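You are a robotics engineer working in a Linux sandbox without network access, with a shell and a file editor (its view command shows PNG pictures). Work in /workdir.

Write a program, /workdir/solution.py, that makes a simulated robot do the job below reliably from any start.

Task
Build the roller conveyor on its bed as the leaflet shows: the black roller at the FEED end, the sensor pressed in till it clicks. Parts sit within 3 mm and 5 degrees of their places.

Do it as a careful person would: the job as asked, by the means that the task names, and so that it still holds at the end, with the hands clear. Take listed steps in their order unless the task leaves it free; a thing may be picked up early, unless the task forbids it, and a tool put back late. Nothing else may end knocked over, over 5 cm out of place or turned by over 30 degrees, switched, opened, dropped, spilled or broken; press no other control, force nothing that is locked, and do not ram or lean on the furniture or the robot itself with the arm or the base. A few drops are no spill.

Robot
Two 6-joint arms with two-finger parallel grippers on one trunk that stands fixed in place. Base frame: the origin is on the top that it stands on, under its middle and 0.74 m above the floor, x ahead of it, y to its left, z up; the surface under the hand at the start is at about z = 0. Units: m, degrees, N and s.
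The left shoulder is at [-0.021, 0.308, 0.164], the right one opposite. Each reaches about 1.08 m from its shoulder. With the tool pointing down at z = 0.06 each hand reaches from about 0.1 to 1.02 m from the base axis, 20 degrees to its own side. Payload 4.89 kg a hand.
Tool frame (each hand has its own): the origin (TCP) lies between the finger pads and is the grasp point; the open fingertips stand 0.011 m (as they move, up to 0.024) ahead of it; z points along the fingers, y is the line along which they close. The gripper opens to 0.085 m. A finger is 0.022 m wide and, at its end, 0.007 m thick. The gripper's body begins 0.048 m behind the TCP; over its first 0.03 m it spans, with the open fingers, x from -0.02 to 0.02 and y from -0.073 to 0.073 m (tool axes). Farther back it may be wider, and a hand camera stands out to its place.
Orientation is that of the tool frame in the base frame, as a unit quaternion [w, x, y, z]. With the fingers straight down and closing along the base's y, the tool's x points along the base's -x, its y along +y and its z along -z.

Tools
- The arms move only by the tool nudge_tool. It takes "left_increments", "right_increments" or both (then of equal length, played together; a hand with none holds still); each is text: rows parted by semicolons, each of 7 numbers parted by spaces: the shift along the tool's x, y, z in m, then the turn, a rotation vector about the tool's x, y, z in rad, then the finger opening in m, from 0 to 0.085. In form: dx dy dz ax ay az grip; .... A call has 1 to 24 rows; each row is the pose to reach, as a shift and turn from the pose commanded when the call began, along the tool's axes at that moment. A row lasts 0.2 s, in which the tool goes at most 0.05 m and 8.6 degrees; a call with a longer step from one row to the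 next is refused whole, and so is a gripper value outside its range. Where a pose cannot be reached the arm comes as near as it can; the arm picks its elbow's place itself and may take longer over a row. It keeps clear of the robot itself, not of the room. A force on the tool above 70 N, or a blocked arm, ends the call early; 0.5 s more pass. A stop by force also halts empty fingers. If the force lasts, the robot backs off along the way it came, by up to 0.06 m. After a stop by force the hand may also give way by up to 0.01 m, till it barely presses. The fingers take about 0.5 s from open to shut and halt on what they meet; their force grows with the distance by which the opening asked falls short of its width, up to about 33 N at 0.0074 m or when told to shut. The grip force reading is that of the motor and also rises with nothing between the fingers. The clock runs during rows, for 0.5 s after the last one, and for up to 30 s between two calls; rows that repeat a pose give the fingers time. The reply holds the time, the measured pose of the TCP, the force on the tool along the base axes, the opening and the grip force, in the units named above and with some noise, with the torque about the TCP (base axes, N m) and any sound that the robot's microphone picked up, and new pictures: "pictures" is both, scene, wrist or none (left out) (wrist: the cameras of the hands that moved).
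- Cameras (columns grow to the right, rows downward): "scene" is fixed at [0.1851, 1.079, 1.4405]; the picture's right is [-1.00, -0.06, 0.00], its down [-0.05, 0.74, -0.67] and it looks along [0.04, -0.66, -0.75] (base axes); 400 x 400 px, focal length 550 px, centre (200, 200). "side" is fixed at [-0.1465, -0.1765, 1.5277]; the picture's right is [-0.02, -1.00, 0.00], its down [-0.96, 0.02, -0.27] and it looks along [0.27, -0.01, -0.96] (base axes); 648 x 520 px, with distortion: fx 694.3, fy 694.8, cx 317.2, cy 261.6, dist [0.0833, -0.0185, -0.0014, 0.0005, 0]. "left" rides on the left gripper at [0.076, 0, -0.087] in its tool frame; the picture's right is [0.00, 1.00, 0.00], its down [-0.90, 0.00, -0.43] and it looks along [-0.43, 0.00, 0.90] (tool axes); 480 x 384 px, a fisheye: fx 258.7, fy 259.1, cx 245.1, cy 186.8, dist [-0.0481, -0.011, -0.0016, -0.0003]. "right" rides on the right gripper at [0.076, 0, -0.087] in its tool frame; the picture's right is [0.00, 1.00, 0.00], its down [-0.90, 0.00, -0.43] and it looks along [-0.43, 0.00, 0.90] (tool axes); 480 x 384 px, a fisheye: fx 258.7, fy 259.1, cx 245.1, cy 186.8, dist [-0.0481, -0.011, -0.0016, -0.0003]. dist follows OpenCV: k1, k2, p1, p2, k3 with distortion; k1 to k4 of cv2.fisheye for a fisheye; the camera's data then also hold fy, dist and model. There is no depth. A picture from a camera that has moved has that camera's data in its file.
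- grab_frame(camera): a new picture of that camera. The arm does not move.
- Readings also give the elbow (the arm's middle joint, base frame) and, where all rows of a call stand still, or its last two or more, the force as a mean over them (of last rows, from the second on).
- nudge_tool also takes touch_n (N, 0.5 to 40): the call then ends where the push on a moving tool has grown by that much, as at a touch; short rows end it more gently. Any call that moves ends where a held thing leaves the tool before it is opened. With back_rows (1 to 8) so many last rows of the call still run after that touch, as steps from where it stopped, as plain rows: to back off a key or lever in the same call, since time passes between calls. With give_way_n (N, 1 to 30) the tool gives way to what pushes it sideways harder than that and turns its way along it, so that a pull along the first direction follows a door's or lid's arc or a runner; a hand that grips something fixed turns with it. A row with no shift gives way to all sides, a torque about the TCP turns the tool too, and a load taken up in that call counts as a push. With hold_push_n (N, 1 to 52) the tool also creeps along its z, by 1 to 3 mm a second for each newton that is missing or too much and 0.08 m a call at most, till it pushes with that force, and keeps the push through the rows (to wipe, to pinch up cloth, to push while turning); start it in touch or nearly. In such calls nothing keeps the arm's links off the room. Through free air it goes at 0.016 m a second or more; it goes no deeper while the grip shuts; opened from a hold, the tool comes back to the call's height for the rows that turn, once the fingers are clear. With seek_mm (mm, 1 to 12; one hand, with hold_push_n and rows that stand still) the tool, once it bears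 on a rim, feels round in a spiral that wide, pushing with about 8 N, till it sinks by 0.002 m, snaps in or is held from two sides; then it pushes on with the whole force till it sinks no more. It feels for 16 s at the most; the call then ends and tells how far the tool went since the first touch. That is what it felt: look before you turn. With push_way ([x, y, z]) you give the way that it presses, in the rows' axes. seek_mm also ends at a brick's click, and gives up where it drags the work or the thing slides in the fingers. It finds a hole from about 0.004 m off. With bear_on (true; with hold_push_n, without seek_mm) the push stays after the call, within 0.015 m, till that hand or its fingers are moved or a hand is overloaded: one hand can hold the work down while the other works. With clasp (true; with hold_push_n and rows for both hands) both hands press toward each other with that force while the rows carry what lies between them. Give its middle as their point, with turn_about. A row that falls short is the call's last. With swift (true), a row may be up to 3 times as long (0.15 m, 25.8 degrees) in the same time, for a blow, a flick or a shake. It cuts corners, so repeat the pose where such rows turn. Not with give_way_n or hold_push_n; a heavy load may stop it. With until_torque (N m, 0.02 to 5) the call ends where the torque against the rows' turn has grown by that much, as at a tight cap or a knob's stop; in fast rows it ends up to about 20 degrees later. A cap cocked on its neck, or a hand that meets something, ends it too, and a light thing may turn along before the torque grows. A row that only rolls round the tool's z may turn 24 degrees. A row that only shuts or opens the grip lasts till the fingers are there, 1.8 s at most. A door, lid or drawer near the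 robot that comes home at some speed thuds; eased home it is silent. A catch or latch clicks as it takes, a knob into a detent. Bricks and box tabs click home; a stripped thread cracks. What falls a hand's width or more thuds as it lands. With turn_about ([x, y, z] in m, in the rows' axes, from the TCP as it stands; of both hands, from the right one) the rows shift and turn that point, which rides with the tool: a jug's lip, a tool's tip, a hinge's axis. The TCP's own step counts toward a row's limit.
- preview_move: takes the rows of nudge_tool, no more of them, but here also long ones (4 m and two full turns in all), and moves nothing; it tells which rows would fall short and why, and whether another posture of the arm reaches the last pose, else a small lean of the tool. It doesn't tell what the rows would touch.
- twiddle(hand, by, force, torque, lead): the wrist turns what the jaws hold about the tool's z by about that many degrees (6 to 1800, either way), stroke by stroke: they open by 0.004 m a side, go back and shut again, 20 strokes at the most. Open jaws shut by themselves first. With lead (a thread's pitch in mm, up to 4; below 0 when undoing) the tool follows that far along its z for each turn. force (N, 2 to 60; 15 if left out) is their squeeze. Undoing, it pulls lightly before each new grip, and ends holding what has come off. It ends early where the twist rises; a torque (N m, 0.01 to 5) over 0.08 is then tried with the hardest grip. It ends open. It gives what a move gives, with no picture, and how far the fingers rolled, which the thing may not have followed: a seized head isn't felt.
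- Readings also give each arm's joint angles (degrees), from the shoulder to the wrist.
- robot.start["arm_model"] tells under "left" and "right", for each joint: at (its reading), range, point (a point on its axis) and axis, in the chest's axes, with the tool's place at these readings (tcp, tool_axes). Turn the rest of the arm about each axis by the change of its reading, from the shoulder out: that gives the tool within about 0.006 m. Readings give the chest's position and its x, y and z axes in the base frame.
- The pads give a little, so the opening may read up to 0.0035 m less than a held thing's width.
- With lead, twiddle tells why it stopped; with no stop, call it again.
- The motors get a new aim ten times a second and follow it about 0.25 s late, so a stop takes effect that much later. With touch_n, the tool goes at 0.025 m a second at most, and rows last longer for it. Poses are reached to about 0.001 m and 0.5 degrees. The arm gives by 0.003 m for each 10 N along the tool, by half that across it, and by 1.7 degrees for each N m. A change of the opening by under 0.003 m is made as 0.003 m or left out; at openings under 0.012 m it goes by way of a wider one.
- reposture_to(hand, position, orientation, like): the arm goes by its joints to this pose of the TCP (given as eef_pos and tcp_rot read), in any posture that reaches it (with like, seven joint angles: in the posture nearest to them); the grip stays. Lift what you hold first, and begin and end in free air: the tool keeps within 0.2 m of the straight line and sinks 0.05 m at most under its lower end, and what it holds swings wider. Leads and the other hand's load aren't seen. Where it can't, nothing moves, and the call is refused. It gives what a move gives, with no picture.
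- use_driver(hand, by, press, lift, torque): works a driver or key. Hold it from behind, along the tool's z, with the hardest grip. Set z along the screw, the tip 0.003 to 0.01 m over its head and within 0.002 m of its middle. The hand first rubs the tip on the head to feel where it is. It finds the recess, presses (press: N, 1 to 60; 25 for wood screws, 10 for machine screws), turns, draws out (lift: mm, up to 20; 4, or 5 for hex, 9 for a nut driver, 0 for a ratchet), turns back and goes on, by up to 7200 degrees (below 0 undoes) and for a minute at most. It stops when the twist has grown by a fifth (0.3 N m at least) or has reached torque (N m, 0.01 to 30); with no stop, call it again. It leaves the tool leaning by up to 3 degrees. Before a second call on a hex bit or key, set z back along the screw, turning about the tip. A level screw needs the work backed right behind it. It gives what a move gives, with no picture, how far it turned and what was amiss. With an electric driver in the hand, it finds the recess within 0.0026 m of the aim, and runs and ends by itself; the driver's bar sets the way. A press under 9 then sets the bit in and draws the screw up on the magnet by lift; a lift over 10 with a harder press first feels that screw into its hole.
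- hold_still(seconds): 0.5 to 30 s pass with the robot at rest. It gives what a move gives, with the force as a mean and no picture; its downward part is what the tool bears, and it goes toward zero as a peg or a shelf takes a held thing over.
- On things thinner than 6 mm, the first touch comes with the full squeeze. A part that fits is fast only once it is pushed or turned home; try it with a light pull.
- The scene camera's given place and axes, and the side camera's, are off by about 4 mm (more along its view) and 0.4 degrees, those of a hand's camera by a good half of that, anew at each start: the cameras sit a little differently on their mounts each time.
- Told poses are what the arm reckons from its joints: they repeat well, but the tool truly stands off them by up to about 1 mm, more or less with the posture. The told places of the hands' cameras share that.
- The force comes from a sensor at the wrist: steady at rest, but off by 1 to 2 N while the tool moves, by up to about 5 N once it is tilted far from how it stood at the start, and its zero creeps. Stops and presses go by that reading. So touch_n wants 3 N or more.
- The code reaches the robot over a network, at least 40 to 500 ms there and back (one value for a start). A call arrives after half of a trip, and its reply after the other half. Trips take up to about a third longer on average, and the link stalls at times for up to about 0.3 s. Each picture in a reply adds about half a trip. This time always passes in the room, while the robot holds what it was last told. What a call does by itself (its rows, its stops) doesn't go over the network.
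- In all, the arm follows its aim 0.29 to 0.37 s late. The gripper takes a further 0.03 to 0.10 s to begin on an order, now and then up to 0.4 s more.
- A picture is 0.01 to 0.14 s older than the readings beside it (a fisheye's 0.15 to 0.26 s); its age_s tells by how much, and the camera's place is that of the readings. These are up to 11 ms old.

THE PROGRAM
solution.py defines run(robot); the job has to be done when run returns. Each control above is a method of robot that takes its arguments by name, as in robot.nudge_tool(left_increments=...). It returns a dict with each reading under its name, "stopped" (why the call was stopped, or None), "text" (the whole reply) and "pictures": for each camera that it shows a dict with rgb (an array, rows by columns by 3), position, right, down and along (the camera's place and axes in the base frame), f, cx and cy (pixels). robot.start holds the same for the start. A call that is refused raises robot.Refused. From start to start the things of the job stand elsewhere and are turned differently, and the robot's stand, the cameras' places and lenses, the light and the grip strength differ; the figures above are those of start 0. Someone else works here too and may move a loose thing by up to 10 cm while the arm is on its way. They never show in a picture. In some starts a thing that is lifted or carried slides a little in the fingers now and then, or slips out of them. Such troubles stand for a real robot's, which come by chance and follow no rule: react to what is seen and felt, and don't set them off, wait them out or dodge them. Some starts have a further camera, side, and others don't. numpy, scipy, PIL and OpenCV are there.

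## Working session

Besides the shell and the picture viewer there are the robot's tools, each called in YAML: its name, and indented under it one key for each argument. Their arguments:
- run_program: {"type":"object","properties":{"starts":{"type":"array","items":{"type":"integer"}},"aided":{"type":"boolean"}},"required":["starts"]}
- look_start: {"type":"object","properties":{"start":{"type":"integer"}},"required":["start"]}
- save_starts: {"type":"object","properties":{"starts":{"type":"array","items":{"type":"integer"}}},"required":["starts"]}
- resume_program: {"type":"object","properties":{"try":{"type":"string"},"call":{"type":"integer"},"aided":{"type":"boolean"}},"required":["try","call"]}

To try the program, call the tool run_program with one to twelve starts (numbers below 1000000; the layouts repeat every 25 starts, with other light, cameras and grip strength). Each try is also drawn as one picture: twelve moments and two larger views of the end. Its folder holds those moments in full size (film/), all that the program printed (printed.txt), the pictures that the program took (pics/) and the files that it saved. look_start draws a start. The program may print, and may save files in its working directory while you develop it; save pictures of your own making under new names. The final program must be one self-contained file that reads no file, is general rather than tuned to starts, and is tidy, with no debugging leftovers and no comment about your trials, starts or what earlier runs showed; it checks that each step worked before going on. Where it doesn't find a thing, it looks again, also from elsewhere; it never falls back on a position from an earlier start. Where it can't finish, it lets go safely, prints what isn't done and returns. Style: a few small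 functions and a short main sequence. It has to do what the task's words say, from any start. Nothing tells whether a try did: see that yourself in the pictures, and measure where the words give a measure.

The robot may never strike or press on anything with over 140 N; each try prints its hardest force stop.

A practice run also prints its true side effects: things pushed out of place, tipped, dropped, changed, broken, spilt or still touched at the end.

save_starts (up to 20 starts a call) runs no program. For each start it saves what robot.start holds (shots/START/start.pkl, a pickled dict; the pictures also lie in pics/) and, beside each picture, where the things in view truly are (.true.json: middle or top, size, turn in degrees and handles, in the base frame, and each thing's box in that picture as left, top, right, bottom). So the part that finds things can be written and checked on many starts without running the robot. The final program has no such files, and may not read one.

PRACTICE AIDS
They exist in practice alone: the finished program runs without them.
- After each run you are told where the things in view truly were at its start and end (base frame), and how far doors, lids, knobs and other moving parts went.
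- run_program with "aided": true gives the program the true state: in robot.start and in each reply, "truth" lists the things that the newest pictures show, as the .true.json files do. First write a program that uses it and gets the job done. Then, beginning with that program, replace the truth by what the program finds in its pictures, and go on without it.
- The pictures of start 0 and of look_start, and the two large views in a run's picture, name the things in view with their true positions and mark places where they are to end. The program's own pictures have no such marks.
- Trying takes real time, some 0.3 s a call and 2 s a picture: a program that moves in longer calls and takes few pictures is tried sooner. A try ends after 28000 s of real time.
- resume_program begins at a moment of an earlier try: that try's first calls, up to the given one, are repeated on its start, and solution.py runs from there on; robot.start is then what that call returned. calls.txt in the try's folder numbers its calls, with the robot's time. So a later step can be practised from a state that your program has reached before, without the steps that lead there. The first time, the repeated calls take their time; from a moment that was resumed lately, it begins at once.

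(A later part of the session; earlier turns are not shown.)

```bash
cd /workdir && cat src/c_arm.py src/d_motion.py
```

```text
from a_geometry import *


# ---------------------------------------------------------------- the arms

UPPER_ARM, FOREARM, SIDE_STEP, WRIST, HAND = 0.425, 0.392, 0.134, 0.1, 0.242
WIDE_OPEN = 0.085
MAST = (rod((-0.005, 0, 0.1), (-0.18, 0, 0.78), 0.03) + rod((0, 0, 0), (0, 0, 0.06), 0.05)
        + blocks((-90, 85, -35, 35, 45, 90), (-260, -50, -110, 110, 780, 960)))
# A posture is: heading, shoulder, elbow, the tool's pitch and side tilt, and its roll.
POSTURE_RANGE = np.radians([[-160, -90, 14, -100, -72, -166], [160, 105, 158, 100, 72, 166]])
LINK_RADII = np.array([0.06, 0.06, 0.05, 0.06, 0.038, 0.04, 0.04, 0.04])
LINK_BEADS = (3, 4, 14, 6, 14, 5, 5, 6)


def fingertip(opening):
    """How far the fingertips stand ahead of the TCP."""
    swing = 0.0376 - (WIDE_OPEN - opening) / 2
    return np.sqrt(0.05715 ** 2 - swing ** 2) - 0.0325


def finger_solids(opening):
    face, tip = opening / 2 / MM, fingertip(opening) / MM
    return blocks(*[span for s in (-1, 1) for span in (
        (-11, 11, s * face, s * (face + 7), tip - 38, tip),
        (-8, 8, s * (face + 7), s * (face + 13.5), tip - 38, tip - 6))])


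def under_fingertips(opening):
    """Where something must lie that stops the open fingers on their way in."""
    face, tip = opening / 2 / MM, fingertip(opening) / MM
    return blocks(*[(-11, 11, s * (face + 5.5), s * (face + 14), tip, tip + 10) for s in (-1, 1)])


def hand_solids(opening):
    """The gripper behind its fingers: linkage, palm, the camera and the box opposite it."""
    face, tip = opening / 2 / MM, fingertip(opening) / MM
    spans = [span for s in (-1, 1) for span in (
        (-19.5, 19.5, s * face, s * (face + 16), -48, tip - 38),
        (-15, 15, s * (face + 16), s * (face + 38), -48, tip - 42),
        (-15, 15, s * 42, s * max(66, face + 34), -92, -34))]
    return blocks(*spans, (-20, 20, -42, 42, -98, -48), (-56, -31, -17, 17, -120, -81),
                  (37, 98, -15, 15, -126, -98), (62, 98, -15, 15, -98, -81))


@functools.cache
def hand_points(opening):
    """Points on the gripper, and the room that each needs."""
    fingers = finger_solids(opening).skin(0.0075)[0]
    body = hand_solids(opening).skin(0.022)[0]
    return np.r_[fingers, body], np.r_[np.zeros(len(fingers)), np.full(len(body), 0.004)]


class Linkage:
    """Kinematics and outline of one arm, kept to its elbow-up, wrist-out postures."""

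    def __init__(self, shoulder):
        self.shoulder = np.array(shoulder)
        self.mirror = np.sign(shoulder[1])
        self.foot = rod(self.shoulder * [1, 1, 0], self.shoulder * [1, 1, 0.2], 0.076)

    def forward(self, postures):
        """Tool poses, and the two ends of each link's capsule."""
        heading, lift, bend, pitch, tilt, roll = np.atleast_2d(postures).T[..., None]
        out = np.cos(heading) * [1, 0, 0] + np.sin(heading) * [0, 1, 0]
        side = self.mirror * np.cross(out, UP)
        upper = np.sin(lift) * out + np.cos(lift) * UP
        fore = np.sin(lift + bend) * out + np.cos(lift + bend) * UP
        ahead = np.cos(pitch) * out - np.sin(pitch) * UP
        z = np.cos(tilt) * self.mirror * np.cross(ahead, side) + np.sin(tilt) * side
        x = -np.cos(roll) * ahead + np.sin(roll) * np.cross(z, ahead)
        root = self.shoulder + 0 * out
        elbow = root + UPPER_ARM * upper
        wrist = elbow + FOREARM * fore
        knuckle = wrist + SIDE_STEP * side
        hub = knuckle + WRIST * ahead
        tools = np.tile(np.eye(4), (len(z), 1, 1))
        tools[:, :3] = np.stack([x, np.cross(z, x), z, hub + HAND * z], -1)
        links = np.array([
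            (root - 0.1 * UP, root + 0.02 * UP),
            (root + 0.038 * side, root + 0.158 * side),
            (root + 0.138 * side, root + 0.138 * side + 0.4 * upper),
            (elbow - 0.012 * side, elbow + 0.147 * side),
            (elbow + 0.007 * side, wrist + 0.007 * side),
            (wrist - 0.013 * side, knuckle - 0.007 * side),
            (knuckle - 0.01 * ahead, hub + 0.01 * ahead),
            (hub - 0.02 * z, hub + 0.12 * z)])
        return tools, links

    def tool(self, posture):
        return self.forward(posture)[0][0]

    def solve(self, tool, strict=True):
        """The posture that puts the tool at a pose; if strict, None where it is out of range."""
        x, z = tool[:3, 0], tool[:3, 2]
        hub = tool[:3, 3] - HAND * z - self.shoulder
        radius = np.hypot(*hub[:2])
        if strict and radius < SIDE_STEP + 0.015:
            return None
        heading = np.arctan2(hub[1], hub[0]) + self.mirror * np.arcsin(min(SIDE_STEP / radius, 1))
        out = np.array([np.cos(heading), np.sin(heading), 0])
        pitch = np.arctan2(-z @ out, -z[2])
        ahead = np.cos(pitch) * out - np.sin(pitch) * UP
        wrist = hub - WRIST * ahead
        reach, height = wrist @ out, wrist[2]
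        cosine = (reach ** 2 + height ** 2 - UPPER_ARM ** 2 - FOREARM ** 2) / (2 * UPPER_ARM * FOREARM)
        bend = np.arccos(np.clip(cosine, -1, 1))
        lift = np.arctan2(reach, height) - np.arctan2(FOREARM * np.sin(bend),
                                                      UPPER_ARM + FOREARM * np.cos(bend))
        tilt = np.arcsin(np.clip(self.mirror * z @ np.cross(out, UP), -1, 1))
        roll = np.arctan2(x @ np.cross(z, ahead), -x @ ahead)
        posture = np.array([heading, lift, bend, pitch, tilt, roll])
        within = np.all((POSTURE_RANGE[0] < posture) & (posture < POSTURE_RANGE[1]))
        return posture if within or not strict else None

    def solids(self, posture, opening):
        tools, links = self.forward(posture)
        return (joined(rod(*ends[:, 0], radius) for ends, radius in zip(links, LINK_RADII))
                + self.foot + (hand_solids(opening) + finger_solids(opening)).at(tools[0]))

    def self_gap(self, links, beads, hand, room):
        """For each posture, the gap from the wrist and hand to the rest of the arm, and to where its shoulder flips."""
        first = sum(LINK_BEADS[:5])
        points = np.concatenate([beads[:, first:], hand], axis=1)
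        room = np.r_[np.repeat(LINK_RADII, LINK_BEADS)[first:], room]
        out = self.mirror * np.cross(UP, unit(links[1, 1] - links[1, 0]))
        reach = np.sum((links[-1, 0] - self.shoulder) * out, axis=1)
        gap = np.minimum((self.foot.distance(points) - room).min(1), reach - 0.05)
        for index in (0, 1, 2, 4):
            skip = sum(LINK_BEADS[5:7]) if index == 4 else 0
            start, end = links[index][:, :, None]
            way, rest = end - start, points[:, skip:] - start
            share = np.clip(np.sum(rest * way, -1) / np.sum(way * way, -1), 0, 1)
            distance = np.linalg.norm(rest - share[..., None] * way, axis=-1)
            gap = np.minimum(gap, (distance - room[skip:]).min(1) - LINK_RADII[index])
        return gap


def link_beads(links):
    """Sphere centres strung along the links, for each posture."""
    return np.concatenate([np.linspace(*ends, count, axis=1) for ends, count in zip(links, LINK_BEADS)], axis=1)
from c_arm import *


# ---------------------------------------------------------------- moving

LINK_FLOOR = 0.04   # the links stay this high, clear of the parts' holders
ARM_MARGIN = 0.016  # the robot keeps its arms this much farther apart than it keeps an arm from itself
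HOME = 0.3          # the usual heading of an idle arm, in radians toward its own side


class Slipped(Setback):
    """The part left the fingers."""


def densify(waypoints):
    """Postures along straight joint moves through the waypoints."""
    legs = [np.linspace(a, b, int(np.abs((b - a) * [1.6, 1.6, 1.2, 0.8, 0.8, 0.4]).max() / 0.035) + 2)[1:]
            for a, b in itertools.pairwise(waypoints)]
    return np.concatenate([waypoints[:1], *legs])


def rows_along(tools, stride=0.04):
    """Poses along a path, spaced for the robot's rows and eased at both ends."""
    errors = np.array([pose_error(a, b) for a, b in itertools.pairwise(tools)])
    clock = np.r_[0, np.cumsum(np.maximum(errors[:, 0] / stride, errors[:, 1] / 7.5) + 1e-6)]
    pace = np.ones(int(np.ceil(clock[-1])) + 2)
    pace[[0, -1]] = 0.5
    rows = []
    for time in np.cumsum(pace) / pace.sum() * clock[-1]:
        k = min(np.searchsorted(clock, time), len(clock) - 1) - 1
        share = (time - clock[k]) / (clock[k + 1] - clock[k])
        rows.append(tools[k] @ twist(offset(tools[k], tools[k + 1]) * share))
    return rows


class Arm(Linkage):
    """One arm: its readings, its moves and its camera."""

    def __init__(self, robot, side):
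        super().__init__(np.add(robot.start["arm_model"][side]["point"][0], robot.start["chest position"]))
        self.robot, self.side = robot, side
        self.other = None
        self.grip = WIDE_OPEN
        self.load = None     # the part in the fingers, in the tool's axes
        self.held = 0.0      # the opening when it was gripped
        self.origin = []     # the tool's pose and the part where it was picked up, unless it was handed over
        self.unsure = False  # whether it may have slid in the fingers
        self.parked = HOME
        self.sounds = []
        self.camera_error = np.eye(4)
        self.white = np.median(robot.start["pictures"][side]["rgb"][40:200, 120:360], axis=(0, 1)) * 1.2
        self.read(robot.start)
        self.mount = inverse(self.pose) @ told_pose(robot.start["pictures"][side])

    def read(self, reply):
        w, x, y, z = reply[self.side + "_tcp_rot"]
        self.pose = shift(*reply[self.side + "_eef_pos"])
        self.pose[:3, :3] = Rotation.from_quat([x, y, z, w]).as_matrix()
        self.opening = reply[self.side + "_grip_width"]
        self.force = np.array(reply[self.side + "_ft_force"])  # dev
        self.sounds += [line for line in reply["text"].split("\n") if line.startswith("heard")]

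    @property
    def posture(self):
        return self.solve(self.pose, strict=False)

    @property
    def lost_load(self):
        return self.load is not None and self.opening < self.held - 0.004

    def body(self, posture=None):
        posture = self.posture if posture is None else posture
        return self.solids(posture, self.opening)

    def rows(self, poses):
        """The poses as the robot's rows; past half a turn the rotation vectors run on without a jump."""
        steps = np.array([offset(self.pose, pose) for pose in poses])
        for last, step in itertools.pairwise(steps[:, 3:]):
            step[:] = min(step, step - 2 * np.pi * unit(step), key=lambda vector: np.linalg.norm(vector - last))
        return {self.side + "_increments": ";".join(" ".join(f"{v:.5f}" for v in (*step, self.grip)) for step in steps)}

    def nudge(self, poses, **guards):
        """One call of the robot; tells why it stopped early, or None."""
        try:
            reply = self.robot.nudge_tool(**self.rows(poses), **guards)
        except self.robot.Refused as refusal:
            raise Setback(f"the {self.side} arm refused a move: {refusal}") from refusal
        self.read(reply)
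        self.other.read(reply)
        if reply["stopped"] and "as was asked" not in reply["stopped"]:  # dev
            log("    STOP", self.side, reply["stopped"][:200], self.pose[:3, 3], self.opening)  # dev
        for line in reply["text"].split("\n"):  # dev
            if "heard" in line or "leant" in line or "struck" in line or "out of reach" in line:  # dev
                log("    NOTE", line)  # dev
        for arm in self, self.other:
            if arm.lost_load:
                raise Slipped(f"the {arm.load.kind.name} slipped out of the fingers")
        return reply["stopped"]

    def follow(self, poses, **guards):
        """Runs through the poses and settles; tells why it stopped early, or None."""
        poses = [*poses, poses[-1], poses[-1]]
        size = int(np.ceil(len(poses) / np.ceil(len(poses) / 24)))
        for first in range(0, len(poses), size):
            batch = poses[first:first + size]
            stopped = self.nudge(batch, **guards)
            if stopped:
                return stopped
            if pose_error(self.pose, batch[-1])[0] > 0.012:
                return "fell short"
            if first + size < len(poses):
                self.pose = batch[-1]
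        return None

    def glide(self, goal, stride=0.025, **guards):
        """A straight move."""
        return self.follow(rows_along([self.pose, goal], stride), **guards)

    def press(self, force, **guards):
        """Bears straight down with a force."""
        return self.nudge([self.pose] * 8, hold_push_n=force, push_way=(-self.pose[2, :3]).tolist(), **guards)

        self.grip = float(np.clip(opening, 0, WIDE_OPEN))
        self.follow([self.pose] * 2)

    def objection(self, poses):
        """Asks the robot whether it would follow a path from where it stands; tells why not, or None."""
        picks = np.unique(np.linspace(0, len(poses) - 1, 24).round().astype(int))
        try:
            text = self.robot.preview_move(**self.rows([poses[k] for k in picks]))["text"]
        except self.robot.Refused as refusal:
            return str(refusal)
        if "fall short" in text:  # dev
            log("    preview:", text[:160])  # dev
        return text if "fall short" in text else None

    def gaps(self, postures, obstacles, opening, load=None, other=None):
        """For each posture, the gaps to the robot itself, with the other arm's body if given, and to the obstacles."""
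        tools, links = self.forward(postures)
        points, room = hand_points(round(opening, 3))
        if load is not None:
            extra, extra_room = load.skin(0.02)
            points, room = np.r_[points, extra], np.r_[room, extra_room]
        hand = points @ tools[:, :3, :3].transpose(0, 2, 1) + tools[:, None, :3, 3]
        beads, first = link_beads(links), LINK_BEADS[0]
        radii = np.repeat(LINK_RADII, LINK_BEADS)[first:]
        robot = MAST + (other or Solids()).grown(ARM_MARGIN)
        own, free = self.self_gap(links, beads, hand, room), (beads[:, first:, 2] - radii).min(1) - LINK_FLOOR
        for points, room in (beads[:, first:], radii), (hand, room):
            own, free = np.minimum(own, robot.gap(points, room)), np.minimum(free, obstacles.gap(points, room))
        return own, free

    def raised(self, tool, height, way):
        """The posture with the tool drawn along a way until it is at that height, or None."""
        rise = max(height - tool[2, 3], 0) / max(way[2], 0.5)
        return self.solve(shift(*way * rise) @ tool)

    def detours(self, start, end, heights):
        """Lists of postures to pass on the way from one to another, the lowest and plainest first."""
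        tools = self.forward([start, end])[0]
        if pose_error(*tools)[0] < 0.09:
            yield []
        ends = [[self.raised(tool, height, way) for height in heights for way in (UP, -tool[:3, 2])] for tool in tools]
        ends = [[posture for posture in above if posture is not None] for above in ends]
        pairs = sorted(itertools.product(*map(enumerate, ends)), key=lambda pair: pair[0][0] + pair[1][0])
        yield from ([first, last] for (_, first), (_, last) in pairs)
        yield []
        random = np.random.default_rng(0)
        for scale in (0.15, 0.4, 0.8) * 70:
            via = np.clip((start + end) / 2 + random.normal(size=6) * [1, 0.7, 1, 1, 0.7, 2] * scale, *POSTURE_RANGE)
            first, last = ([above[random.integers(len(above))]] if above and random.random() < 0.8 else []
                           for above in ends)
            yield [*first, via, *last]

    def paths(self, start, end, obstacles, opening, load, other):
        """Tool poses along clear ways between two postures; the margin asked for shrinks toward the ends."""
        if start is None or end is None:
            return
        own, free = self.gaps([start, end], obstacles, opening, load, other)
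        if own[1] < 0.003 or free[1] < 0.004:
            log("    route: goal blocked", own[1], free[1])  # dev
            return
        heights = np.array([0.18, 0.28])
        if load is not None:
            hanging = max(-(load.shell(0.1) @ tool[2, :3]).min() for tool in self.forward([start, end])[0])
            heights = np.array([0.075, 0.11, 0.15, 0.25]) + max(hanging, 0.025)
        for vias in self.detours(start, end, heights):
            path = densify([start, *vias, end])
            tools = self.forward(path)[0]
            from_ends = [np.linalg.norm(tools[:, :2, 3] - tools[k, :2, 3], axis=1) * 0.25 - 0.004 for k in (0, -1)]
            needs = [np.minimum(np.minimum(gap[0] + from_ends[0], gap[1] + from_ends[1]), 0.022) for gap in (own, free)]
            if all(np.all(gap >= need[::stride]) for stride in (5, 1) for gap, need in
                   zip(self.gaps(path[::stride], obstacles, opening, load, other), needs)):
                yield list(tools)
        log("    route: none", own, free, np.degrees(start).round(), np.degrees(end).round())  # dev

    def route(self, goal, obstacles, then=()):
        """A clear way to a goal that the robot would follow, and on to the poses in then; or None."""
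        paths = self.paths(self.posture, self.solve(goal), obstacles, self.opening,
                           self.load and self.load.solids, self.other.body())
        for tools in itertools.islice(paths, 5):
            objection = self.objection([*rows_along(tools, 0.1), *then])
            if objection is None:
                return tools
            if "no clear posture" in objection:
                break
        return None

    def travel(self, goal, obstacles, then=()):
        """Goes to a pose round the obstacles; tells whether there was a way."""
        tools = self.route(goal, obstacles, then)
        if tools is None:
            return False
        stopped = self.follow(rows_along([self.pose, *tools[1:]], 0.028 if self.load else 0.04))
        if stopped:
            raise Setback(f"the {self.side} arm stopped on its way: {stopped}")
        return True

    def aimed(self, eye, target, heading=0.0):
        """The tool pose that puts the camera at eye, facing a target, the fingers toward a heading."""
        along = unit(np.subtract(target, eye))
        right = unit(np.cross(turn("z", heading)[:3, 0], along))
        camera = shift(*eye)
        camera[:3, :3] = np.c_[right, np.cross(along, right), along]
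        return camera @ inverse(self.mount)


def told_pose(picture):
    pose = shift(*picture["position"])
    pose[:3, :3] = Rotation.from_matrix(np.c_[picture["right"], picture["down"], picture["along"]]).as_matrix()
    return pose
```

```bash
cd /workdir && cat src/f_cell.py src/g_plan.py
```

```text
from e_vision import *


# ---------------------------------------------------------------- the workplace

KIT = {FRAME: 2, RAIL: 2, END_STOP: 1, ARCH: 1, BLACK_ROLLER: 1, SILVER_ROLLER: 5, SENSOR: 1}
ON_BARE_TABLE = RAIL, SENSOR
TABLE = blocks((-1000, 1500, -1500, 1500, -100, 0))
WALLS = blocks((410, 900, -1500, 1500, 0, 2000), (-1000, 900, -1200, -730, 0, 2000))
UNSEEN_ROOM = blocks((-500, 900, -1000, 1200, -50, 50), (560, 700, -600, 400, 0, 220),
                     (680, 900, -1000, 1200, 0, 1500), (-500, 900, -900, -640, 0, 1500))
TENT = blocks((-210, 210, 0, 300, -40, 0)).at(SHEET) + blocks((-210, 210, 120, 195, 0, 230))
PARKS = {HOME: 0, 0.7: 0.2, 1.2: 0.3, 2.0: 0.6, -0.5: 1.5}  # headings for an idle arm, and their costs
STATIONS = (0.45, 0.38), (0.52, 0.33), (0.42, 0.42)        # camera heights and distances ahead for a survey


class Cell:
    """The two arms, their pictures, and where everything was last seen."""

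    def __init__(self, robot):
        self.robot = robot
        self.arms = left, right = Arm(robot, "left"), Arm(robot, "right")
        left.other, right.other = right, left
        self.views, self.loose, self.placed = [], [], []
        self.bed = self.leaflet = None
        self.bare_spots = []
        self.fallen = set()  # the kinds of which a part may lie askew
        self.random = np.random.default_rng(0)
        self.start_afresh()

    def start_afresh(self):
        """Forgets the transfers tried, the places where a part proved not to be, and what the fingers ran into."""
        self.tried, self.refuted, self.bumps = [], Solids(), Solids()

    def parts(self, *but):
        """The bed and all parts that are known."""
        return [thing for thing in [self.bed, *self.loose, *self.placed] if thing not in but]

    def tent(self):
        return TENT.at(self.leaflet.pose)

    def things(self, *but):
        """The solids of everything on the table."""
        return self.tent() + joined(part.solids for part in self.parts(*but))

    def obstacles(self, *but, floor=0.0):
        if self.leaflet is None:
            return UNSEEN_ROOM
        room = TABLE.grown(floor) + WALLS.at(shift(*self.bed.pose[:2, 3])) + self.bumps
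        return room + self.tent().grown(0.003) + joined(part.solids for part in self.parts(*but))

    def go(self, arm, goal, then=()):
        """Travels to a pose, well above the parts' low wooden holders; tells whether there was a way."""
        held = arm.other.load.solids.at(arm.other.pose) if arm.other.load else Solids()
        return arm.travel(goal, self.obstacles(floor=HOLDER_HEIGHT) + held, then)

    def snap(self, arm):
        picture = self.robot.grab_frame(camera=arm.side)["pictures"][arm.side]
        return View(picture, arm, (arm.body() + arm.other.body() + MAST).grown(0.001))

    def clicked(self):
        """Whether a click was heard since the last part was picked up."""
        return any("snap" in sound or "click" in sound for arm in self.arms for sound in arm.sounds)

    def settle(self, part):
        """Counts a part as placed; once all of its kind are, any that still seem loose were mistaken."""
        self.placed.append(part)
        if sum(other.kind is part.kind for other in self.placed) == KIT[part.kind]:
            self.loose = [other for other in self.loose if other.kind is not part.kind]

    def note(self, parts):
        """Adds newly seen parts to the loose ones, as far as any of their kind are missing; returns those."""
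        for part in parts:
            if sum(other.kind is part.kind for other in self.loose + self.placed) < KIT[part.kind]:
                self.loose.append(part)
        return [part for part in parts if part in self.loose]

    def free_spots(self, part):
        """A few bare spots of the table for a part: roomy ones, near it and the bed."""
        spots = np.reshape(self.bare_spots, (-1, 3))
        room = self.things(part).distance(spots) - part.kind.length / 2
        costs = (np.linalg.norm(spots - part.middle, axis=1) - 10 * np.minimum(room, 0.08)
                 + 2 * np.linalg.norm(spots - self.bed.middle - [0.1, 0, 0], axis=1))
        return [spots[k] for k in np.argsort(costs) if room[k] > 0.03][:5]

    def parks(self, arm):
        """The headings at which there is room to park an arm, each with its body there."""
        postures = [park_posture(arm, heading) for heading in PARKS]
        free = arm.gaps(postures, self.obstacles(), WIDE_OPEN)[1]
        return {heading: arm.body(posture) for heading, posture, gap in zip(PARKS, postures, free) if gap > 0.01}

    def park(self, arm, heading=HOME):
        """Takes an arm up and out of the way, backing off first if need be; tells whether there was a way."""
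        goal, arm.parked = arm.tool(park_posture(arm, heading)), heading
        if pose_error(arm.pose, goal)[0] < 0.01 or self.go(arm, goal):
            return True
        return self.go(arm, arm.pose @ shift(z=-0.06)) and self.go(arm, goal)

    def survey(self, height, ahead):
        """Takes pictures of the whole table, from two stations for each arm."""
        inner, outer = sorted(self.arms, key=lambda arm: abs(arm.pose[1, 3]))
        for arm, y in (outer, 0.48), (inner, 0.16), (inner, 0.48), (outer, 0.16):
            for reach in 0.21, -0.09:
                if self.go(arm, arm.aimed((ahead, y * arm.mirror, height), (ahead + reach, y * arm.mirror, 0))):
                    self.views.append(self.snap(arm))

    def calibrate(self, arm):
        """Measures how the camera really sits on its mount, and its white, from several rolls over the bed."""
        self.park(arm.other)
        posture = arm.solve(shift(*self.bed.pose[:2, 3], 0.19) @ turn("y", 180), strict=False)
        for roll in -2.3, -0.8, 0.8, 2.3:
            if self.go(arm, arm.tool([*posture[:5], roll])):
                self.views.append(self.snap(arm))
        views = [view for view in self.views if view.arm is arm]
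        bed = shift(*self.bed.pose[:2, 3]) @ turn("z", heading_of(self.bed.pose))
        state, support, _ = fit_edges(
            BED, views, lambda state, view: inverse(view.tool @ arm.mount @ twist(state[6:])) @ bed @ twist(state[:6]),
            [0.01, 0.01, 1e-6, 1e-6, 1e-6, 0.05, 0.003, 0.003, 0.004, 0.005, 0.005, 0.005],
            reaches=(8, 6, 4, 3, 2, 1.5, 1.5, 1.5))
        if support < 0.5:
            raise Setback(f"the {arm.side} camera cannot be checked on the bed")
        arm.camera_error, self.bed.pose = twist(state[6:]), bed @ twist(state[:6])
        bare = apply(self.bed.pose, np.linspace((-0.06, 0, 0.012), (0.06, 0, 0.012), 30))
        arm.white = np.median([sample(view.image, view.pixels(bare)) for view in views[-3:]], axis=(0, 1))
        for view in views:
            view.evidence.clear()

    def explore(self):
        """Finds the bed, the leaflet and the parts."""
        for arm in self.arms:
            arm.glide(shift(z=max(0.36 - arm.pose[2, 3], 0.001)) @ arm.pose)
        for station in STATIONS:
            self.survey(*station)
            beds = find(BED, 1, self.views, (0.05, 0.6, -0.6, 0.6))
            leaflets = find(LEAFLET, 1, self.views, (0.25, 0.8, -0.7, 0.7))
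            if beds and leaflets:
                self.bed, self.leaflet = beds[0], leaflets[0]
                break
        else:
            raise Setback("the bed and the leaflet are not in sight")
        self.loose = find(ARCH, 1, self.views, self.table_area())
        for arm in sorted(self.arms, key=lambda arm: abs(arm.pose[1, 3])):
            self.calibrate(arm)
        self.loose, self.leaflet = [], refit(self.leaflet, nearest_views(self.views, self.leaflet.middle, 16))
        fixtures = self.tent().grown(0.01) + self.bed.solids.grown(0.015)
        for kind, count in KIT.items():
            self.loose += find(kind, count, self.views, self.table_area(), self.loose, fixtures)
        spots = self.bed.middle * [1, 1, 0] + np.mgrid[-0.08:0.25:0.08, -0.56:0.6:0.08, 0:1].reshape(3, -1).T
        self.bare_spots = ([part.middle for part in self.loose if part.kind in ON_BARE_TABLE]
                           + [spot for spot in spots if looks_bare(self.views, spot)])

    def table_area(self, spot=(0, 0), reach=2.0):
        """The bounds (x0, x1, y0, y1) of the table, as far as it is within reach of a spot."""
        x, y = self.bed.pose[:2, 3]
        return (*np.clip([spot[0] - reach, spot[0] + reach], x - 0.36, x + 0.42),
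                *np.clip([spot[1] - reach, spot[1] + reach], y - 0.72, y + 0.72))

    def aims(self, arm, point, distance):
        """The tool poses, each with its posture, from which an arm can see a point without touching anything."""
        aims = [shift(*point) @ turn("z", yaw) @ turn(axis, tilt) @ turn("y", 180) @ shift(-0.03, 0, -distance)
                for yaw in range(0, 360, 45) for axis, tilt in
                (("y", 0), ("y", -25), ("y", 20), ("x", 30), ("x", -30), ("y", -45), ("x", 55), ("x", -55))]
        aims = [(aim, arm.solve(aim)) for aim in aims if arm.solve(aim) is not None]
        if not aims:
            return []
        if not arm.other.load:
            self.park(arm.other)
        own, free = arm.gaps([posture for _, posture in aims], self.obstacles(), arm.opening, other=arm.other.body())
        blockers = arm.other.body() + arm.foot + MAST + self.things().grown(-0.004).above(point[2] + 0.03)
        return [(aim, posture) for (aim, posture), gap in zip(aims, np.minimum(own, free))
                if gap > 0.02 and not blockers.hides((aim @ arm.mount)[:3, 3], point[None])[0]]

    def look_at(self, point, count=2, distance=0.13, along=UP, facing=None):
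        """Pictures of a point by a free hand: from one of the facing directions, or well apart across a line."""
        def cost(arm, aim, posture):
            eye = (aim @ arm.mount)[:3, 3]
            worth = min([np.linalg.norm(np.cross(eye - view.pose[:3, 3], along)) for view in views] + [0.12])
            if facing is not None:
                worth = 0.5 * np.max(facing @ unit(eye - point))
            return (lean(aim) / 35) ** 2 + np.abs(posture - arm.posture).max() / 4 - worth / 0.04

        views = []
        for arm in sorted(self.arms, key=lambda arm: abs(np.linalg.norm(arm.shoulder - point) - 0.42)):
            aims = self.aims(arm, point, distance) if len(views) < count and not arm.load else []
            for _ in range(min(len(aims), 5)):
                aims.sort(key=lambda entry: cost(arm, *entry))
                if len(views) < count and self.go(arm, aims.pop(0)[0]):
                    views.append(self.snap(arm))
        return views


def park_posture(arm, heading):
    return np.array([heading * arm.mirror, -0.25, 1.6, 0, 0, 0])
from f_cell import *


# ---------------------------------------------------------------- choosing a grasp

STANDOFF = 0.045
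HEADROOM = 0.012
LIFT = 0.006    # more headroom after a pick
SLIDE = 0.025   # and over a seat, as a part may have slid in the fingers
STEEPEST = 62   # degrees that the fingers may lean at a pick
AS_IT_IS = [np.eye(4)]


@dataclass
class Transfer:
    """How one arm takes a part from one place to another."""
    arm: Arm
    grasp: np.ndarray    # the tool in the part's axes
    twin: np.ndarray     # the part in its new place's axes
    start: np.ndarray    # the tool where it takes the part
    end: np.ndarray      # and where it leaves it
    width: float
    depth: float         # of the fingertips, past the point that they pinch
    opening: float       # of the fingers, on the way in
    release: float       # and on the way out
    park: float          # the heading of the other arm meanwhile

    def resembles(self, other):
        distance, angle = pose_error(self.start, other.start)
        return self.arm is other.arm and distance < 0.012 and angle < 20 and pose_error(self.end, other.end)[1] < 50


def rolled_up(part):
    """The turns about a roller's own axis at which it may be taken; for other parts, no turn."""
    if part.kind.solids is not ROLLER_SHAPE:
        return AS_IT_IS
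    upright = np.degrees(np.arctan2(-part.pose[2, 1], part.pose[2, 2]))
    return [turn("x", upright + roll) for roll in (0, -15, 15, -30, 30, -45, 45)]


def strain(posture):
    """A cost for a far-turned wrist, and for an elbow that is stretched or folded."""
    return abs(posture[5]) / 8 + abs(posture[2] - 2) ** 2 / 2


def clearance(arm, tool, rise, obstacles, width):
    """The widest safe opening at a tool pose, the postures on the ways in and out, and a cost; or None."""
    tools = [tool, tool @ shift(z=-0.015), tool @ shift(z=-STANDOFF), shift(z=rise / 2) @ tool, shift(z=rise) @ tool]
    postures = [arm.solve(pose) for pose in tools]
    if any(posture is None for posture in postures):
        return None
    for spare, need in (0.022, 0.002), (0.012, 0.002), (0.007, 0.001), (0.0045, -0.0005):
        opening = min(width + spare, WIDE_OPEN)
        own, free = arm.gaps(postures, obstacles, opening)
        if own.min() < -0.01 or free.min() < -0.012:
            return None
        if own.min() > 0.006 and free[:3].min() > need:
            return opening, postures, 0.4 * ramp(free[:3].min(), 0.003, 0)
    return None


def crowding(own):
    """A cost for coming so near the robot itself that it may refuse."""
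    return 3 * ramp(own.min(), 0.028, 0.012)


def parking(arm, postures, opening, parks):
    """A cost, and the heading at which the other arm stands clearest of some postures."""
    costs = {None: np.inf}
    for park, body in parks.items():
        own = arm.gaps(postures, Solids(), opening, other=body)[0]
        costs[park] = PARKS[park] + crowding(own) if own.min() > 0.006 else np.inf
        if crowding(own) == 0:
            break
    return min(costs.values()), min(costs, key=costs.get)


def transfers(cell, part, place, twins, arms):
    """The workable ways to carry a part to a place, about the best first."""
    options = []
    for (cost, grasp, *pinch), roll in itertools.product(part.kind.grasps, rolled_up(part)):
        start = part.pose @ roll @ grasp
        for arm in arms if lean(start) < STEEPEST else ():
            first = arm.solve(start)
            for twin in twins if first is not None else ():
                end = place @ twin @ grasp
                last = arm.solve(end) if lean(end) < 92 else None
                if last is not None:
                    effort = cost + lean(start) / 25 + lean(end) / 35 + strain(first) + strain(last)
                    options.append((effort, arm, roll @ grasp, twin @ inverse(roll), start, end, *pinch))
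    around, rise, ready = cell.obstacles(part), part.kind.entry + HEADROOM, []
    at_start, parks = around + part.solids + part.footing, {arm: cell.parks(arm.other) for arm in arms}
    for cost, arm, grasp, twin, start, end, width, depth in sorted(options, key=lambda option: option[0]):
        while ready and ready[0][0] < cost:
            yield ready.pop(0)[1]
        take = clearance(arm, start, rise, at_start, width)
        leave = take and clearance(arm, end, rise, around + part.kind.solids.at(place @ twin), width)
        risk, park = parking(arm, take[1] + leave[1], take[0], parks[arm]) if leave else (np.inf, None)
        if risk < np.inf:
            transfer = Transfer(arm, grasp, twin, start, end, width, depth, take[0], leave[0], park)
            bisect.insort(ready, (cost + take[2] + leave[2] + risk, transfer), key=lambda entry: entry[0])
    yield from (transfer for _, transfer in ready)


def passable(cell, part, transfer):
    """Whether the part, once lifted, has a clear way to above its new place."""
    arm, rise = transfer.arm, part.kind.entry + HEADROOM
    return any(arm.paths(arm.solve(shift(z=rise + LIFT) @ transfer.start),
                         arm.solve(shift(z=rise + SLIDE) @ transfer.end),
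                         cell.obstacles(part, floor=HOLDER_HEIGHT), transfer.width,
                         part.kind.solids.at(inverse(transfer.grasp)),
                         arm.other.body(park_posture(arm.other, transfer.park))))


def unlike(transfers, known, count):
    """Up to so many transfers that resemble none of the known ones, to which they are added."""
    for transfer in itertools.islice((new for new in transfers if not any(map(new.resembles, known))), count):
        known.append(transfer)
        yield transfer


def ways(cell, part, place, tried):
    """The transfers to a place that differ from those tried, and for which the way is clear."""
    options = unlike(transfers(cell, part, place, part.kind.twins, cell.arms), tried, 16)
    return (transfer for transfer in options if passable(cell, part, transfer))


def can_be_gripped(cell, part):
    around = cell.obstacles(part) + part.solids + part.footing
    holds = ((part.pose @ roll @ grasp, width) for _, grasp, width, _ in part.kind.grasps for roll in rolled_up(part))
    return any(lean(tool) < STEEPEST and clearance(arm, tool, part.kind.entry + HEADROOM, around, width)
               for tool, width in holds for arm in cell.arms)


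def stands(cell, part, rests):
    """The poses in which a part could be put down on the bare table."""
    spots = cell.free_spots(part) if can_be_gripped(cell, part) else []
    for (rest, _), yaw, spot in itertools.product(rests, (180, 135, 225, 90, 270, 45, 315, 0), spots):
        turned = Thing(part.kind, turn("z", yaw) @ rest)
        yield shift(*(spot - turned.middle)[:2], -turned.lowest) @ turned.pose


def stopovers(cell, part, seat):
    """Those of its stands from which a part can go to its seat."""
    return (stand for stand in stands(cell, part, part.kind.rests[::-1])
            if any(ways(cell, Thing(part.kind, stand), seat, [])))


def meeting(cell, kind, give, take):
    """A pose in the air, low and if possible not over the bed, at which two hands can both hold a part; or None."""
    options = []
    for yaw, roll in itertools.product(range(0, 360, 30), (-60, -40, -20, 20, 40, 60)):
        tilted = turn("z", yaw) @ turn("x", roll)
        if max(lean(tilted @ give.grasp), lean(tilted @ take.grasp)) < 75:
            for spot in itertools.product((0.2, 0.28, 0.36, 0.44), np.linspace(-0.3, 0.3, 7), (0.11, 0.17, 0.24)):
                pose = shift(*spot) @ tilted
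                postures = [hold.arm.solve(pose @ hold.grasp @ shift(z=-back))
                            for hold in (give, take) for back in (0, STANDOFF)]
                if all(posture is not None for posture in postures):
                    over_bed = ramp(cell.bed.solids.distance(np.array(spot) * [1, 1, 0]), 0.12, 0)
                    options.append((sum(map(strain, postures)) / 2 + 12 * spot[2] + 2 * over_bed, pose, postures))
    obstacles = cell.obstacles(floor=HOLDER_HEIGHT)
    for _, pose, postures in sorted(options, key=lambda option: option[0]):
        gaps = (hold.arm.gaps(mine, obstacles, hold.opening, other=other.arm.solids(theirs, other.opening))
                for hold, mine, other, theirs in ((give, postures[:2], take, postures[2]),
                                                  (take, postures[2:], give, postures[0])))
        room = (obstacles + MAST).distance(apply(pose, kind.core)).min()
        if room > 0.035 and all(np.min(gap) > 0.02 for gap in gaps):
            return pose
    return None


def handovers(cell, part, seat):
    """For a long part that lies the wrong way up: one hand's grasp, the other's, and where they meet."""
    kind = part.kind
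    for giver in sorted(cell.arms, key=lambda arm: abs(np.linalg.norm(arm.shoulder - part.middle) - 0.42)):
        takes = [take for twin in kind.twins
                 for take in unlike(transfers(cell, Thing(kind, seat @ twin), seat, [twin], [giver.other]), [], 12)]
        for give in unlike(transfers(cell, part, part.pose, AS_IT_IS, [giver]), cell.tried, 4):
            hand = (hand_solids(give.opening) + finger_solids(give.opening)).at(give.grasp)
            apart = [take for take in takes
                     if hand.distance(apply(take.grasp, hand_points(take.opening)[0])).min() > ARM_MARGIN + 0.028]
            for take in sorted(apart, key=lambda take: abs(take.grasp[0, 3]) / 0.04 + lean(take.grasp) / 20)[:3]:
                pose = meeting(cell, kind, give, take)
                if pose is not None:
                    yield give, take, pose
                    break
```

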